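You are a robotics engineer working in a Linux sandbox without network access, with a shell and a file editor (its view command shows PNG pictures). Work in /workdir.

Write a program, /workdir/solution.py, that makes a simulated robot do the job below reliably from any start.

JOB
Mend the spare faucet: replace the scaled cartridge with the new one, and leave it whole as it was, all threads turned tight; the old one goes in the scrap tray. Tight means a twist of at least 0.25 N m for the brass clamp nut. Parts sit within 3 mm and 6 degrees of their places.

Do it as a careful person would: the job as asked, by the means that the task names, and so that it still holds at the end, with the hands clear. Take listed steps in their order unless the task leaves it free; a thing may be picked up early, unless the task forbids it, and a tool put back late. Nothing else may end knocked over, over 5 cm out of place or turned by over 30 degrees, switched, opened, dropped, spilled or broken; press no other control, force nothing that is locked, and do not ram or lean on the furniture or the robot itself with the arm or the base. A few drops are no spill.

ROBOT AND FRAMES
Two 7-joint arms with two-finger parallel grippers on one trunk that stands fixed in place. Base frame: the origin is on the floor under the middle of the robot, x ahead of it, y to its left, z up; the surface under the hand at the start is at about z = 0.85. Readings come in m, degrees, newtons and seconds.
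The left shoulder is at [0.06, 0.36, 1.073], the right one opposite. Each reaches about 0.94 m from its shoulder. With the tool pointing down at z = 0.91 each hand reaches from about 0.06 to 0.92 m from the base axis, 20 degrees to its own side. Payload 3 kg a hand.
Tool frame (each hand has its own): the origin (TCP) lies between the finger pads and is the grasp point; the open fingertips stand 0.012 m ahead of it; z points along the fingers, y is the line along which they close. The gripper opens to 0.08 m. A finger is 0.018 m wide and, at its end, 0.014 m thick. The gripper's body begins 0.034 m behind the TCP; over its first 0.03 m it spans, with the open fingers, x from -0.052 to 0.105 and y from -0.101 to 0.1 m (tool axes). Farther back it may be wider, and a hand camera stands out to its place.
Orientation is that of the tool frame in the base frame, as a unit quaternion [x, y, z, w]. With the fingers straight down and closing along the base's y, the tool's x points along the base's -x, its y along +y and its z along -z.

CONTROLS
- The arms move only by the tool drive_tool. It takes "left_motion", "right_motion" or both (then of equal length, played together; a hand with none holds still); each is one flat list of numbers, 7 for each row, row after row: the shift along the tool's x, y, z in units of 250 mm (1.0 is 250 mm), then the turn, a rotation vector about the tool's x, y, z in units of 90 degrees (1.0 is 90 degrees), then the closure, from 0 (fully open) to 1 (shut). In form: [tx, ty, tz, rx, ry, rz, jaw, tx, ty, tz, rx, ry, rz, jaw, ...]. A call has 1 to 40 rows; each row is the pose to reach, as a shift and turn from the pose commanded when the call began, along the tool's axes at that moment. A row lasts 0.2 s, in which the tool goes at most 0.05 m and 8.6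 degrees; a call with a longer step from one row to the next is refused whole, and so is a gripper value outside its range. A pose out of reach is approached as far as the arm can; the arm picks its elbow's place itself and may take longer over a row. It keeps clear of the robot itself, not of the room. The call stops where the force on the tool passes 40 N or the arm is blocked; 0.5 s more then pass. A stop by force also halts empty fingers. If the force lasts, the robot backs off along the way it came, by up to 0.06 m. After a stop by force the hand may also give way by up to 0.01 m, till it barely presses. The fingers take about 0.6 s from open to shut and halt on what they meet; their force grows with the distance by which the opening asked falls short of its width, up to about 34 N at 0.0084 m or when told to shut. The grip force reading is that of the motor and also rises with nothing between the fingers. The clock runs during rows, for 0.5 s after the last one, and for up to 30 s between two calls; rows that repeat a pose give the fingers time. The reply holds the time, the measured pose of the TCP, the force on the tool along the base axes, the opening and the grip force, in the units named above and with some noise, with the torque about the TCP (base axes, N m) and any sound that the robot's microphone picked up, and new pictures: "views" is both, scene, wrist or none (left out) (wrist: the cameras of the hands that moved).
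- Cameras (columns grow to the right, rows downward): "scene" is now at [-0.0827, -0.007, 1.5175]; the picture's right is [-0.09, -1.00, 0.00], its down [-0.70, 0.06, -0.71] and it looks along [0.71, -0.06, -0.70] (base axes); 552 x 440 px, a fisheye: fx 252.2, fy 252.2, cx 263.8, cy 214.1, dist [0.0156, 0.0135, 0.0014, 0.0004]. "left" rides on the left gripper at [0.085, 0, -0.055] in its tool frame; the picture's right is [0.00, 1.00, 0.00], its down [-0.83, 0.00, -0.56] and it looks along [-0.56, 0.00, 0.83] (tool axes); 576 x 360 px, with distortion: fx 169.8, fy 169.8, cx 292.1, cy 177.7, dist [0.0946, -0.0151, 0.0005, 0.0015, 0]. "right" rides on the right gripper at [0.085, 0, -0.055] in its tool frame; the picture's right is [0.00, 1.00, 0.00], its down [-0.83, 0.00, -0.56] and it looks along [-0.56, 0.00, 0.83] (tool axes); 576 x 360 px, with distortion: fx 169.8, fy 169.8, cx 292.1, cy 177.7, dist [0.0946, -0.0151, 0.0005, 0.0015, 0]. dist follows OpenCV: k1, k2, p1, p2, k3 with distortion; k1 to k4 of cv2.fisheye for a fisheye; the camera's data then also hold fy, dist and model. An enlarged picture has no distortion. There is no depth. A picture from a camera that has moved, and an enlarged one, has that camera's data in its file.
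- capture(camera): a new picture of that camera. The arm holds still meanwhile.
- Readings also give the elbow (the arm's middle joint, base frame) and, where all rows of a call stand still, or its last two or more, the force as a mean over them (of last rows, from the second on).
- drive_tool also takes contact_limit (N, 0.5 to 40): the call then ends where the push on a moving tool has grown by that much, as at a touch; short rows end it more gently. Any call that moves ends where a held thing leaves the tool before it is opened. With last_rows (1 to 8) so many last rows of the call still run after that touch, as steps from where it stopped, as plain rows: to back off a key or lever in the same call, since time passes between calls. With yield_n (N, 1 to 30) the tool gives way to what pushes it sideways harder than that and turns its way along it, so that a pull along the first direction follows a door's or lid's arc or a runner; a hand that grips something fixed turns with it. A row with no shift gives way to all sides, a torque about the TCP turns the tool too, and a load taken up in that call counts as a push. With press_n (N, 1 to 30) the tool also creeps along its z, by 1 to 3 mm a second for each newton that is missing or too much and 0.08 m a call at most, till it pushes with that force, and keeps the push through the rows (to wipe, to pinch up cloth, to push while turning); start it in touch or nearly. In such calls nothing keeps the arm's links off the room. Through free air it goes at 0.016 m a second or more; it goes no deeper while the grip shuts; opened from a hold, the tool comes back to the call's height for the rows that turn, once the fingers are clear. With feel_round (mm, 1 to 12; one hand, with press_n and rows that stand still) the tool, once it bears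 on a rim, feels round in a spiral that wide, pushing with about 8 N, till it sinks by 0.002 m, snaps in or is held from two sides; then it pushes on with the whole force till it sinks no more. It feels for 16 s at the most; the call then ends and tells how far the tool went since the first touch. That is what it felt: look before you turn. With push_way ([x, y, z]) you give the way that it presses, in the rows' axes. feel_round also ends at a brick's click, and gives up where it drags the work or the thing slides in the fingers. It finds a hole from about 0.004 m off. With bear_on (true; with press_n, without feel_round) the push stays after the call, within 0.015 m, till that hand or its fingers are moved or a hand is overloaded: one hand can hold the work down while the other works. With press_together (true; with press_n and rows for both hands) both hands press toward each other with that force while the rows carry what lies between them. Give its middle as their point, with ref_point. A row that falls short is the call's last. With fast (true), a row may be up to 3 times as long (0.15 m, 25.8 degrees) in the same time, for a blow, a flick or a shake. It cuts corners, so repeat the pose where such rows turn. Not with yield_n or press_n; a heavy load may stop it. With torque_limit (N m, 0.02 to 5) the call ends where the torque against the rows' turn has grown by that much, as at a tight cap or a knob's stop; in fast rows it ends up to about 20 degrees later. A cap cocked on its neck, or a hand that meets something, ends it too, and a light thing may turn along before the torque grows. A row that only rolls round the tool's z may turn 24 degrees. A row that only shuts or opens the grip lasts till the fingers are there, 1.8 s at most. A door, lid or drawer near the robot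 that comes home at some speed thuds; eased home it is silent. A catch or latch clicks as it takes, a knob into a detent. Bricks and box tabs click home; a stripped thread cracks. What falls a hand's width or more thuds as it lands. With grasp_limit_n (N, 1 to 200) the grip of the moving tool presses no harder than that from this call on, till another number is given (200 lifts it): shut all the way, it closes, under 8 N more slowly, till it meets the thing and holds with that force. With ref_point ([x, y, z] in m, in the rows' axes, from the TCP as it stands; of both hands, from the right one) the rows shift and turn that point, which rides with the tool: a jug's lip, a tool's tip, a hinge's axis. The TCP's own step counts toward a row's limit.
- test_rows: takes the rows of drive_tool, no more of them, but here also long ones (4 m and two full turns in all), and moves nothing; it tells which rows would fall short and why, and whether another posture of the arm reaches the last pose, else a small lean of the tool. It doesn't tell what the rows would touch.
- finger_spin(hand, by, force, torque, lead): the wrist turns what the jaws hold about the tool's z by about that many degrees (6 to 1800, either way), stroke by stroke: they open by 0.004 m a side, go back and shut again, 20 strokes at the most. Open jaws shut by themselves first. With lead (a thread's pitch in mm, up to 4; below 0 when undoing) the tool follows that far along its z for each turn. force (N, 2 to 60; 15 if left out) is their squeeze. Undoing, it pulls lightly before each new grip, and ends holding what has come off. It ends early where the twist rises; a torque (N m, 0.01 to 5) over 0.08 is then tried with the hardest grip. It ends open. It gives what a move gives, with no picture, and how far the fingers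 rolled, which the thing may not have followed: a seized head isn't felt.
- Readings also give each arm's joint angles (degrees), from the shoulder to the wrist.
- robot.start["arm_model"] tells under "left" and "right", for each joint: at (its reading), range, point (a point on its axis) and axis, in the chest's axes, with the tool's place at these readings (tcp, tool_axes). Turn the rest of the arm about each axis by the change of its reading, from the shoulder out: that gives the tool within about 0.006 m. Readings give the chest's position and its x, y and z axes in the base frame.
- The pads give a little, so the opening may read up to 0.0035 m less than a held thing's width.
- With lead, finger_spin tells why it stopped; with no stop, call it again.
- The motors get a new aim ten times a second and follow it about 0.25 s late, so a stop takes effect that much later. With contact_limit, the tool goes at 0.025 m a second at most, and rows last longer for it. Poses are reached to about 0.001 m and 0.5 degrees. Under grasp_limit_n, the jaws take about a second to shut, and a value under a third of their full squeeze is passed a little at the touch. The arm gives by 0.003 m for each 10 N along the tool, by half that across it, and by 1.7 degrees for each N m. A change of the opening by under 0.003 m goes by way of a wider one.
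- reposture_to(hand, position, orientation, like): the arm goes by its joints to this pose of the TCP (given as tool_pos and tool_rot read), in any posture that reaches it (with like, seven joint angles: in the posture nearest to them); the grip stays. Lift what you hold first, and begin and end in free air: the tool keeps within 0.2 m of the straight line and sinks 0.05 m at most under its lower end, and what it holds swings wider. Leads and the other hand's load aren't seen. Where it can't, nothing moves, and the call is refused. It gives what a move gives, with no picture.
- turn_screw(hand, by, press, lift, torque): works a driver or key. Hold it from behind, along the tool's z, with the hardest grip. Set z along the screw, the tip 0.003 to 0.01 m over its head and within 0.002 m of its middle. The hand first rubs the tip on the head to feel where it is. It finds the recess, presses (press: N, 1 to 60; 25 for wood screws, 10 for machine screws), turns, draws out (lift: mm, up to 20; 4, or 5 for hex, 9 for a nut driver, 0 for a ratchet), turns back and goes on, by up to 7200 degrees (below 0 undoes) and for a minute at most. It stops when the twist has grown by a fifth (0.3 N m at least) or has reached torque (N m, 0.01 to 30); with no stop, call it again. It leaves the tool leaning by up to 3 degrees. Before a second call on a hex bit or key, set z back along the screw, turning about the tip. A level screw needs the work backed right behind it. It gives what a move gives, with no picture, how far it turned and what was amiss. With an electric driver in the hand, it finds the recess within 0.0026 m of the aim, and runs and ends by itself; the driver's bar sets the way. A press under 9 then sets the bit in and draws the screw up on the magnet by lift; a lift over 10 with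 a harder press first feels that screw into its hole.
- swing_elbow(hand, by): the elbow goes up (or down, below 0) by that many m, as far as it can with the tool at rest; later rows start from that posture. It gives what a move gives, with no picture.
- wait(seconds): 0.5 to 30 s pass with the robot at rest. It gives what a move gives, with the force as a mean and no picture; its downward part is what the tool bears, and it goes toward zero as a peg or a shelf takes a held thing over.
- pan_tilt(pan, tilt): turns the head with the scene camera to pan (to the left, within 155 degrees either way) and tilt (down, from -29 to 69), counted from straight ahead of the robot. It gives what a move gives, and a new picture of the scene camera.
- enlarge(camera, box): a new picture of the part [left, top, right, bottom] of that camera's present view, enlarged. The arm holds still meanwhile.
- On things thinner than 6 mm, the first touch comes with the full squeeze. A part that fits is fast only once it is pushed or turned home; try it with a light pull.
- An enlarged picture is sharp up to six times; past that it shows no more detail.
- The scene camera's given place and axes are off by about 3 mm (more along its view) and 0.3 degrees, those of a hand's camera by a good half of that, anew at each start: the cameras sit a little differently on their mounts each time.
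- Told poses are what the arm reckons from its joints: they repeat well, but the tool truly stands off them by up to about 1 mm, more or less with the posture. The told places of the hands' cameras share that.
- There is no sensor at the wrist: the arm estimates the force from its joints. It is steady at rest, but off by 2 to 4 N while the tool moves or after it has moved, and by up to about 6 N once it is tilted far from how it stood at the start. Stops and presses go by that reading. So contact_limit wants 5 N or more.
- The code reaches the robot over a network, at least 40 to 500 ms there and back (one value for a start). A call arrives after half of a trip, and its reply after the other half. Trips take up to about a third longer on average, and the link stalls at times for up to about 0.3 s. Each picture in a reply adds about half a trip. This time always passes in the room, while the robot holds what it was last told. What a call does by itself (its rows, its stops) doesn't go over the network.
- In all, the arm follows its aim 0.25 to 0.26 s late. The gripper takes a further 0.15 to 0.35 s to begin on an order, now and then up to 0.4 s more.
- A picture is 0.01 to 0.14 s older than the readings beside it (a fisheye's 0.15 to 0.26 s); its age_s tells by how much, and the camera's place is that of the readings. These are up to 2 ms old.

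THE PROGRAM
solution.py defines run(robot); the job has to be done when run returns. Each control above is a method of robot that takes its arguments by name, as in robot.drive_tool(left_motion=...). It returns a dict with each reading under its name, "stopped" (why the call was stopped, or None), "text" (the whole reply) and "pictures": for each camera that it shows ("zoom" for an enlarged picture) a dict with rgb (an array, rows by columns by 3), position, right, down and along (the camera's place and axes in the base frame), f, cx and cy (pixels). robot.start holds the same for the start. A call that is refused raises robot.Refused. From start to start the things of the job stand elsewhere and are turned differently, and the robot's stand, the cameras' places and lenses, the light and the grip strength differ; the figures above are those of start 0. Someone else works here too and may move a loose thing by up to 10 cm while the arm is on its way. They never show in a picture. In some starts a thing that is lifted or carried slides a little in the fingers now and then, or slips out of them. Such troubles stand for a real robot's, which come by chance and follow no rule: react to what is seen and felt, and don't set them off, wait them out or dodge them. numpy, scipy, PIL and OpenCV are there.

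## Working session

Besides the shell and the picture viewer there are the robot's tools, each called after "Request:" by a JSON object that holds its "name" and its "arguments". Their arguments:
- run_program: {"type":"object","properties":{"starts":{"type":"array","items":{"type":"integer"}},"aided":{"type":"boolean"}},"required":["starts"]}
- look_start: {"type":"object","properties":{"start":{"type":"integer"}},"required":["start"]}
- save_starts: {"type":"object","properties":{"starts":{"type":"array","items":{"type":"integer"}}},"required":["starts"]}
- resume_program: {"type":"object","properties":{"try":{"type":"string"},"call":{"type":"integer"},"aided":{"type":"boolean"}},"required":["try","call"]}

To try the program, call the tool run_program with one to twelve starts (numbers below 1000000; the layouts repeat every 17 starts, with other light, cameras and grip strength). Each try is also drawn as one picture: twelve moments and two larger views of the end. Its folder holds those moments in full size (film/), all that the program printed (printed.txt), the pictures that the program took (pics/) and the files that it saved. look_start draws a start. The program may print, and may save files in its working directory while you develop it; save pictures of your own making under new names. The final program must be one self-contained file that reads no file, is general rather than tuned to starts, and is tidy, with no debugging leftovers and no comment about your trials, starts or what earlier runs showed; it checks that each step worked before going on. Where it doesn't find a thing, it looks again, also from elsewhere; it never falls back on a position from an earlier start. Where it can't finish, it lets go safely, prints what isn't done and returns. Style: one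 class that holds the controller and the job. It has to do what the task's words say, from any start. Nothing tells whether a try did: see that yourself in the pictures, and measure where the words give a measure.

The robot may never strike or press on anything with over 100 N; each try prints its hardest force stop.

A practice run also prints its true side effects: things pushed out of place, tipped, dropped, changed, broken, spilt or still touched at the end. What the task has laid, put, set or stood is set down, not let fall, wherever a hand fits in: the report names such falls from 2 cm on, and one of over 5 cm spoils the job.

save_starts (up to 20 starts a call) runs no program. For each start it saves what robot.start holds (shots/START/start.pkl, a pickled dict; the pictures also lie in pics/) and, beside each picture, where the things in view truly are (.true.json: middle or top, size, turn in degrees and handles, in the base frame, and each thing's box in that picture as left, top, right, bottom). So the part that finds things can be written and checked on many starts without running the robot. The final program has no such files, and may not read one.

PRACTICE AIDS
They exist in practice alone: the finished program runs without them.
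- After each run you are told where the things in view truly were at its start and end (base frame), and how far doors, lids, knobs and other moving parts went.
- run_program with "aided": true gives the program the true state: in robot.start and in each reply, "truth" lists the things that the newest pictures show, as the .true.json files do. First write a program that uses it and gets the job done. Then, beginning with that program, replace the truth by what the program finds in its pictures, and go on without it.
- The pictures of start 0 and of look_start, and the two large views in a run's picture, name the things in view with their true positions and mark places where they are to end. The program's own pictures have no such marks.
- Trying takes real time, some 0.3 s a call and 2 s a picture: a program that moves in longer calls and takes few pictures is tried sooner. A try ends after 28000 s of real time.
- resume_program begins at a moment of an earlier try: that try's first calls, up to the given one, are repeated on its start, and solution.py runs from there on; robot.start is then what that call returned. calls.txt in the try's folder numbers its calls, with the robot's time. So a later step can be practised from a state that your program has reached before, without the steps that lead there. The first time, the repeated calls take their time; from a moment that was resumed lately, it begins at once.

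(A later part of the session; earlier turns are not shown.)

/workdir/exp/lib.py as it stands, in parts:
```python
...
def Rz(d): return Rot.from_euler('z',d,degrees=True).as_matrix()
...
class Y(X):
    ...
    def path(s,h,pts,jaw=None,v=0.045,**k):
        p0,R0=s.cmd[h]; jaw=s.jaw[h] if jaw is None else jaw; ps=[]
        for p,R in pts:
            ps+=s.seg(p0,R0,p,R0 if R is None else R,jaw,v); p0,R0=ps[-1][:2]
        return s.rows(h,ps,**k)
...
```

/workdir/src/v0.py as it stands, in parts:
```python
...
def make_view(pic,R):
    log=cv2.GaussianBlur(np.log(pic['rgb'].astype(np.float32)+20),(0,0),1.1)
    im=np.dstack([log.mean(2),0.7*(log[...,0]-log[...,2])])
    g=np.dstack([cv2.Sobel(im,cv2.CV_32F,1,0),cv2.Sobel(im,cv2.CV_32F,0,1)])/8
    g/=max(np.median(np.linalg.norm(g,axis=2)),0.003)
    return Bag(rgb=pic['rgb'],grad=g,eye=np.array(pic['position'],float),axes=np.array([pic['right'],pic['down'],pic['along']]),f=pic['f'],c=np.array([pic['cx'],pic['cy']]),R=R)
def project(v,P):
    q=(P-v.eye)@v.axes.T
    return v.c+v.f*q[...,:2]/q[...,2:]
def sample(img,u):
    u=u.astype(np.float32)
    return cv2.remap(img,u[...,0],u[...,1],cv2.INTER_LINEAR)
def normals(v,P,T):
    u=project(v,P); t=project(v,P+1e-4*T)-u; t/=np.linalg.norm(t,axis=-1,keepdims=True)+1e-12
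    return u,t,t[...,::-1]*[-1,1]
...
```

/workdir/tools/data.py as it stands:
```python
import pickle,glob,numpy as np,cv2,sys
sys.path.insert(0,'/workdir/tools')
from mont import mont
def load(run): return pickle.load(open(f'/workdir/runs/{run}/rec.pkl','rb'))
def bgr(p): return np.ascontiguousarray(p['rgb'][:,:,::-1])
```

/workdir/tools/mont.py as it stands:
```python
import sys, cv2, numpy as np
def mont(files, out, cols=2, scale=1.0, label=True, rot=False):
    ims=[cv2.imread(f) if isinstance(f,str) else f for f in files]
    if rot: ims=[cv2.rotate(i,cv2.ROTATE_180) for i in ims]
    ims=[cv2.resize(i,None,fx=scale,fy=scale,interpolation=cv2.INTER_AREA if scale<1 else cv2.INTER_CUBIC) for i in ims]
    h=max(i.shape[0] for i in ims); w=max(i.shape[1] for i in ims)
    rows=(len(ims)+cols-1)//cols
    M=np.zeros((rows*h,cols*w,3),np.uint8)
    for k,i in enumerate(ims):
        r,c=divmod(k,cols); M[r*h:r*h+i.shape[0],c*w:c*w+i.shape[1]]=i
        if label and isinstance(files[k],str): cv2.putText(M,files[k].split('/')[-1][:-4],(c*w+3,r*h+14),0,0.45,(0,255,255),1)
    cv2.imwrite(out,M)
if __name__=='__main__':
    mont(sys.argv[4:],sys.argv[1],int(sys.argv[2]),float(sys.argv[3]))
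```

View /workdir/v/a.png

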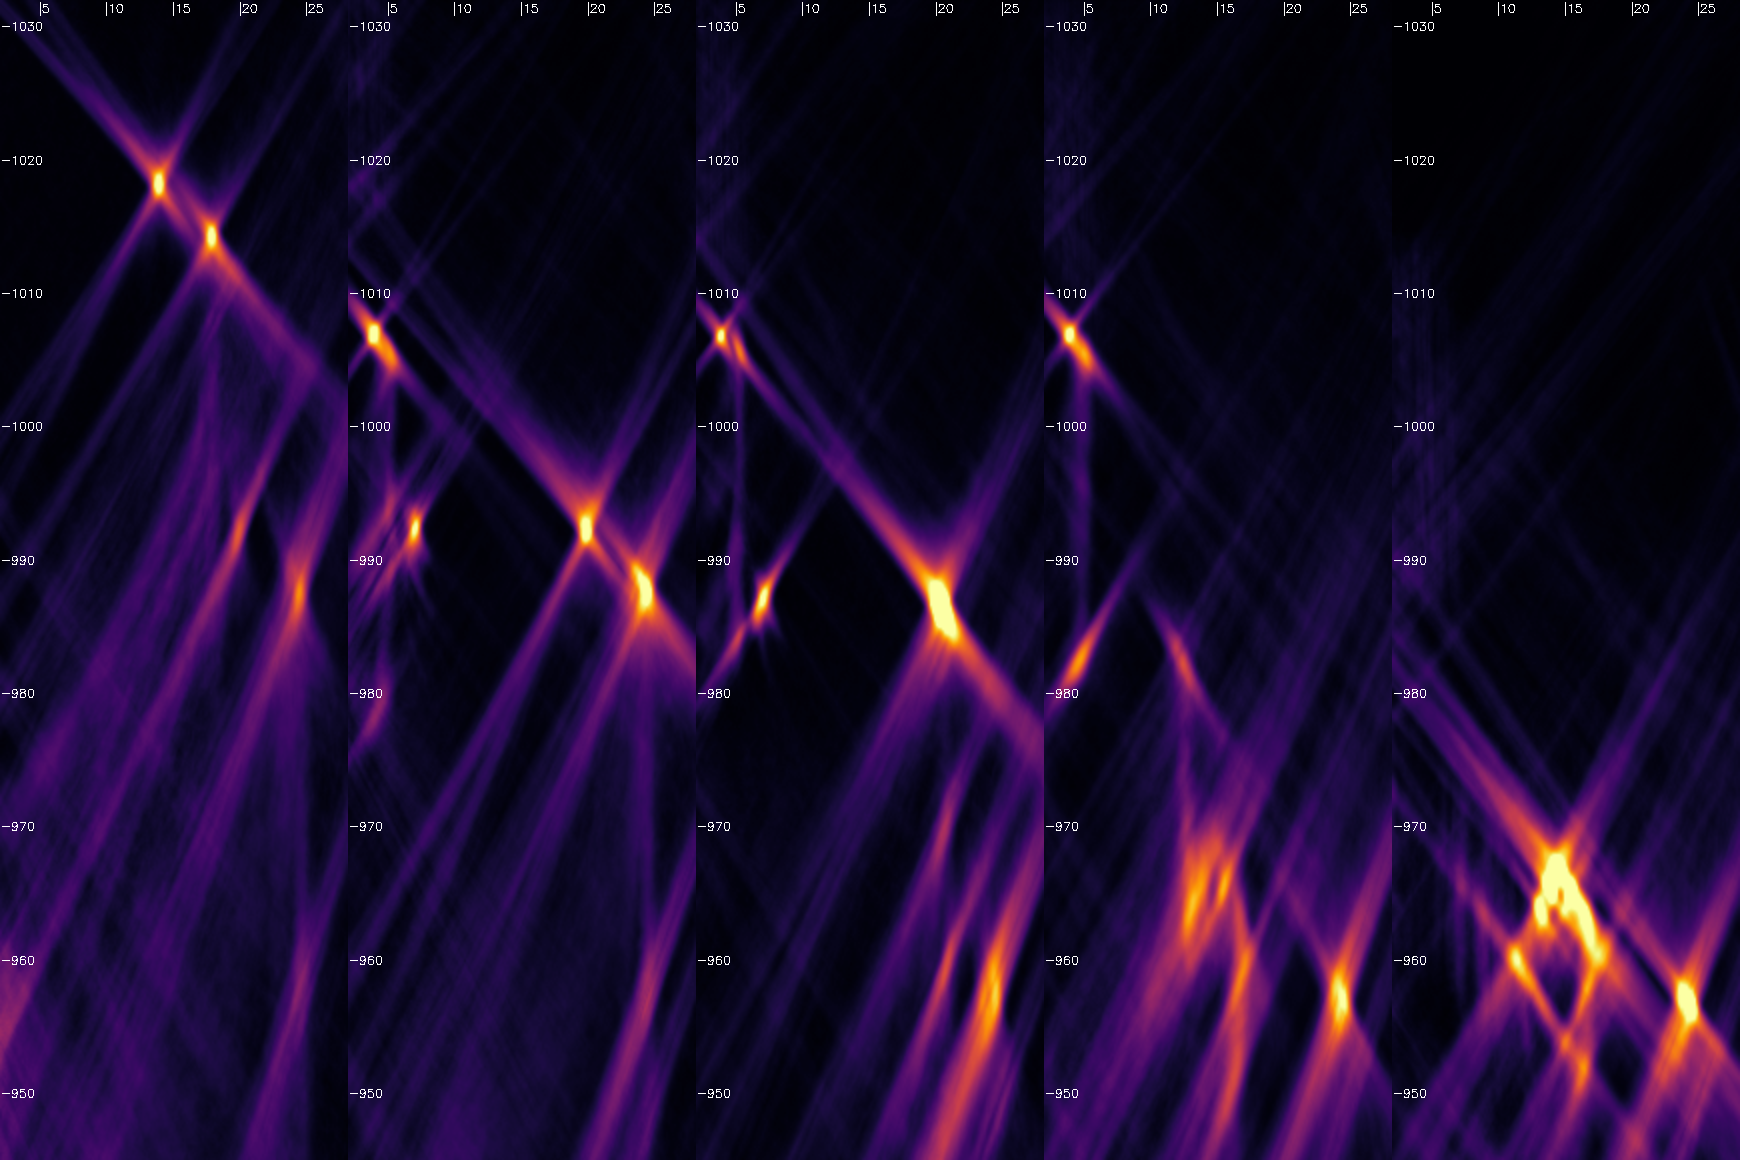

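```bash
cd /workdir
cat > /tmp/heat3.py <<'E'
import sys; sys.path[:0]=['/workdir/tools','/workdir/src']
from data import *; from v0 import *
from scipy.ndimage import maximum_filter
D=pickle.load(open('/tmp/D.pkl','rb'))
VV=[]
for s,V in D.items():
    vs=[v for v in V if v.label=='nut']; c0=vs[0].c0
    A=np.vstack([np.c_[np.eye(2),v.R[:2,:2]] for v in vs]); b=np.concatenate([(v.cc-c0)[:2] for v in vs])
    x=np.linalg.lstsq(A,b,rcond=None)[0]
    r=load(f'013_start{s}')
    for e in r:
        if e['label'] in('lever','lever_wide'):
            v=make_view(e['pic'],Rotation.from_quat(e['state']['left_tool_rot']).as_matrix()); v.o=c0+np.r_[x[:2]+v.R[:2,:2]@x[2:],0]; v.Q=Rz(r[5]['truth']['faucet lever']['yaw']); v.label=e['label']; VV.append(v)
def sc(P,T,wide=False):
    tot=0;n_=0
    for v in VV:
        if wide and v.label=='lever': continue
        u,t,n=normals(v,v.o+P@v.Q.T/1e3,T@v.Q.T); g=sample(v.grad,u)
        a=np.linalg.norm(g[...,:2]*n[...,:1]+g[...,2:]*n[...,1:],axis=2); b=np.linalg.norm(g[...,:2]*t[...,:1]+g[...,2:]*t[...,1:],axis=2)
        q=np.maximum(a-4*b,0); tot=tot+(q/(q+5)).mean(1); n_+=1
    return tot/n_
def heat(name,a,b,fn,T,wide=False):
    h=np.array([sc(np.array([fn(x,y) for x in a]),np.array(T),wide) for y in b])
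    pk=np.argwhere((h==maximum_filter(h,7))&(h>0.55*h.max())); print(name,[(round(float(a[j]),1),round(float(b[i]),1),round(float(h[i,j]),2)) for i,j in pk])
k=np.linspace(-1,1,7); sg=np.r_[np.ones(7),-np.ones(7)]; k2=np.r_[k,k]
for x0 in (28,45,68):
    heat(f'handle x={x0} (y,z)',np.arange(4,12,.2),np.arange(1000,1028,.2),lambda y,z:np.c_[x0+6*k2,y*sg,z+6*k2*.16],[1,0,.16])
heat('tip (x,z)',np.arange(72,86,.2),np.arange(1010,1030,.2),lambda x,z:np.c_[x+0*k,5*k,z+0*k],[0,1,0],True)
heat('stand side (y,z)',np.arange(60,80,.3),np.arange(845,880,.3),lambda y,z:np.c_[20+80*k2,y*sg,z+0*k2],[1,0,0],True)
heat('stand back (x,z)',np.arange(-90,-60,.3),np.arange(845,880,.3),lambda x,z:np.c_[x+0*k,60*k,z+0*k],[0,1,0],True)
heat('stand front (x,z)',np.arange(100,140,.3),np.arange(845,880,.3),lambda x,z:np.c_[x+0*k,60*k,z+0*k],[0,1,0],True)
th=np.radians(np.arange(0,360,10))
heat('flange (r,z)',np.arange(22,40,.3),np.arange(865,890,.3),lambda r,z:np.c_[r*np.cos(th),r*np.sin(th),z+0*th],np.c_[-np.sin(th),np.cos(th),0*th],True)
for x0 in (50,110):
    heat(f'spout x={x0} (y,z)',np.arange(4,18,.4),np.arange(880,960,.4),lambda y,z:np.c_[x0+10*k2,y*sg,z+10*k2*.25],[1,0,.25],True)
mont([bgr(dict(rgb=v.rgb)) for v in VV if v.label=='lever_wide'][3:6],'v/a.png',3)
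E
time python3 /tmp/heat3.py
```

```text
handle x=28 (y,z) [(7.6, 1008.0, 0.32), (9.2, 1011.2, 0.46), (9.0, 1013.6, 0.49), (7.4, 1015.0, 0.53), (7.0, 1016.8, 0.53), (8.6, 1018.4, 0.34), (8.4, 1020.0, 0.36)]
handle x=45 (y,z) [(7.6, 1010.6, 0.35), (7.0, 1013.8, 0.31), (9.2, 1014.2, 0.48), (8.8, 1016.2, 0.46), (9.0, 1017.0, 0.46), (7.4, 1017.8, 0.52), (6.8, 1019.4, 0.52), (8.6, 1022.0, 0.3)]
handle x=68 (y,z) [(8.0, 1000.0, 0.18), (8.2, 1001.2, 0.18), (4.0, 1003.4, 0.14), (6.8, 1003.6, 0.15), (4.2, 1005.8, 0.14), (5.0, 1008.0, 0.14), (7.2, 1012.4, 0.18), (7.6, 1013.8, 0.19), (8.0, 1015.0, 0.19), (9.2, 1017.8, 0.23), (9.6, 1018.8, 0.23), (6.4, 1019.4, 0.18), (8.8, 1019.4, 0.23), (8.0, 1021.0, 0.25), (7.2, 1023.2, 0.24)]
tip (x,z) [(79.8, 1018.8, 0.25), (78.6, 1022.8, 0.33), (77.4, 1024.2, 0.35), (76.8, 1026.0, 0.34)]
stand side (y,z) [(74.7, 854.9, 0.32), (69.9, 873.5, 0.44)]
stand back (x,z) [(-80.4, 872.0, 0.62), (-78.9, 875.9, 0.63)]
stand front (x,z) [(139.9, 873.5, 0.38), (138.7, 875.0, 0.38)]
flange (r,z) [(26.2, 868.9, 0.23), (28.3, 880.0, 0.29), (22.9, 889.3, 0.21)]
spout x=50 (y,z) [(4.0, 888.8, 0.28), (4.0, 890.4, 0.28), (4.4, 897.6, 0.37), (5.2, 900.4, 0.38), (4.8, 902.8, 0.38), (7.2, 911.6, 0.44), (5.2, 917.2, 0.35), (10.0, 920.0, 0.48), (4.0, 920.8, 0.37), (4.8, 924.4, 0.35), (8.0, 925.6, 0.39), (11.6, 925.6, 0.3), (6.4, 929.6, 0.41), (13.2, 931.6, 0.28), (4.0, 936.0, 0.37), (17.6, 959.6, 0.3)]
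spout x=110 (y,z) [(4.0, 906.8, 0.23), (14.8, 906.8, 0.26), (16.0, 909.6, 0.25), (13.2, 910.8, 0.26), (4.0, 911.2, 0.27), (4.0, 915.6, 0.31), (10.4, 918.4, 0.24), (14.8, 918.4, 0.3), (6.4, 922.8, 0.31), (5.2, 924.8, 0.32), (13.6, 926.0, 0.34), (7.2, 926.4, 0.33), (8.0, 929.2, 0.35), (6.0, 935.2, 0.29), (9.6, 938.0, 0.41), (4.0, 938.8, 0.32), (8.0, 942.4, 0.37), (5.2, 943.2, 0.31), (11.6, 944.8, 0.31), (4.0, 947.6, 0.28), (6.4, 947.6, 0.35), (12.8, 948.4, 0.32), (9.2, 949.2, 0.26), (4.4, 951.6, 0.3), (4.0, 953.2, 0.3), (8.8, 955.2, 0.27), (11.2, 956.0, 0.32), (10.8, 959.6, 0.3), (12.4, 959.6, 0.29)]
real	0m9.541s
user	0m9.085s
sys	0m0.530s
```

View /workdir/v/a.png

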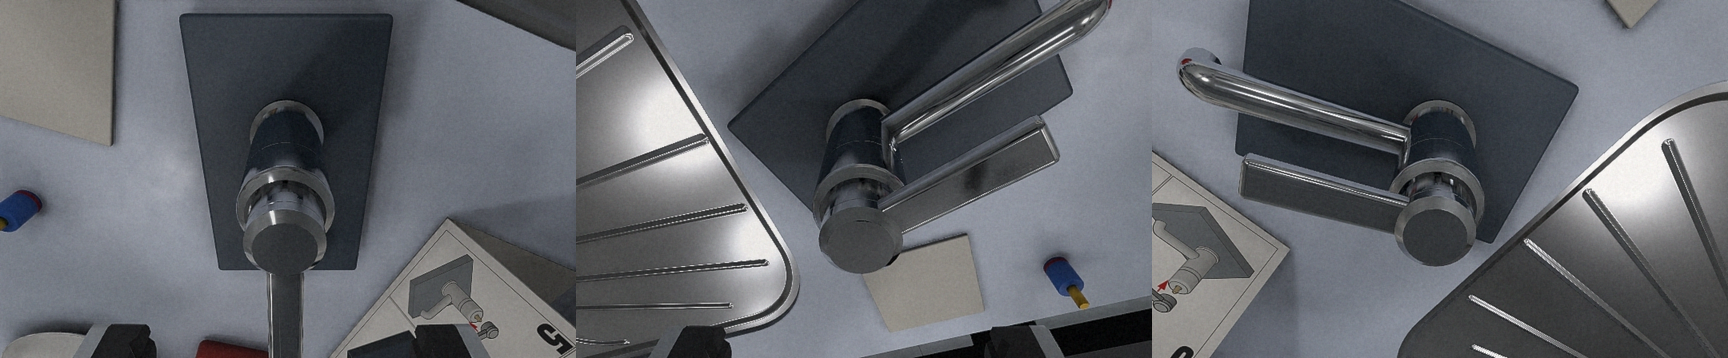

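```bash
cd /workdir
cat > /tmp/a.py <<'E'
import sys; sys.path[:0]=['/workdir/tools','/workdir/src']
from data import *; from v0 import *
X,Y=np.meshgrid(np.arange(1.0,0.2,-0.004),np.arange(0.66,-0.5,-0.004),indexing='ij')
ims=[]
for s in (0,1,7,9,10,11,12,21):
    r=load(f'013_start{s}')
    for k in (3,4):
        v=make_view(r[k]['pic'],None)
        ims.append(sample(v.rgb,project(v,np.dstack([X,Y,0*X+.85])))[...,::-1])
mont(ims,'v/a.png',4,1.5)
st=pickle.load(open('shots/0/start.pkl','rb'))
for h in ('left','right'): print(st['arm_model'][h])
E
python3 /tmp/a.py
```

```text
{'at': [2.62, -4.79, -1.59, 101.53, -0.14, 83.27, 1.07], 'range': [[-164.0, 164.0], [-99.0, 99.0], [-164.0, 164.0], [6.0, 174.0], [-164.0, 164.0], [-33.0, 179.0], [-209.0, 119.0]], 'point': [[0.06, 0.36, 0.0], [0.06, 0.36, 0.0], [0.0337, 0.3612, 0.3149], [0.1159, 0.3597, 0.3218], [0.5068, 0.3527, 0.3586], [0.5068, 0.3527, 0.3586], [0.5948, 0.3511, 0.2516]], 'axis': [[0.0, 0.0, -1.0], [0.0457, 0.999, 0.0], [0.0834, -0.0038, -0.9965], [0.0182, 0.9998, -0.0023], [-0.9929, 0.0183, 0.1174], [0.0184, 0.9998, 0.0002], [0.0002, -0.0002, 1.0]], 'slides': [False, False, False, False, False, False, False], 'tcp': [0.5948, 0.3511, 0.1516], 'tool_axes': [[-1.0, -0.0003, 0.0002], [-0.0003, 1.0, 0.0002], [-0.0002, 0.0002, -1.0]]}
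{'at': [18.55, -16.11, 9.17, 108.36, 2.53, 87.58, 27.26], 'range': [[-164.0, 164.0], [-99.0, 99.0], [-164.0, 164.0], [6.0, 174.0], [-164.0, 164.0], [-33.0, 179.0], [-209.0, 119.0]], 'point': [[0.06, -0.36, 0.0], [0.06, -0.36, 0.0], [-0.0231, -0.3879, 0.3036], [0.0469, -0.3505, 0.3262], [0.3894, -0.1699, 0.3921], [0.3894, -0.1699, 0.3921], [0.4675, -0.1297, 0.2851]], 'axis': [[0.0, 0.0, 1.0], [-0.3182, 0.948, 0.0], [-0.263, -0.0883, 0.9607], [-0.4593, 0.8872, -0.0442], [0.8881, 0.4577, -0.0427], [-0.4581, 0.8889, -0.0001], [-0.0003, -0.0002, -1.0]], 'slides': [False, False, False, False, False, False, False], 'tcp': [0.4675, -0.1297, 0.1851], 'tool_axes': [[-1.0, -0.0001, 0.0003], [-0.0001, 1.0, -0.0002], [-0.0003, -0.0002, -1.0]]}
```

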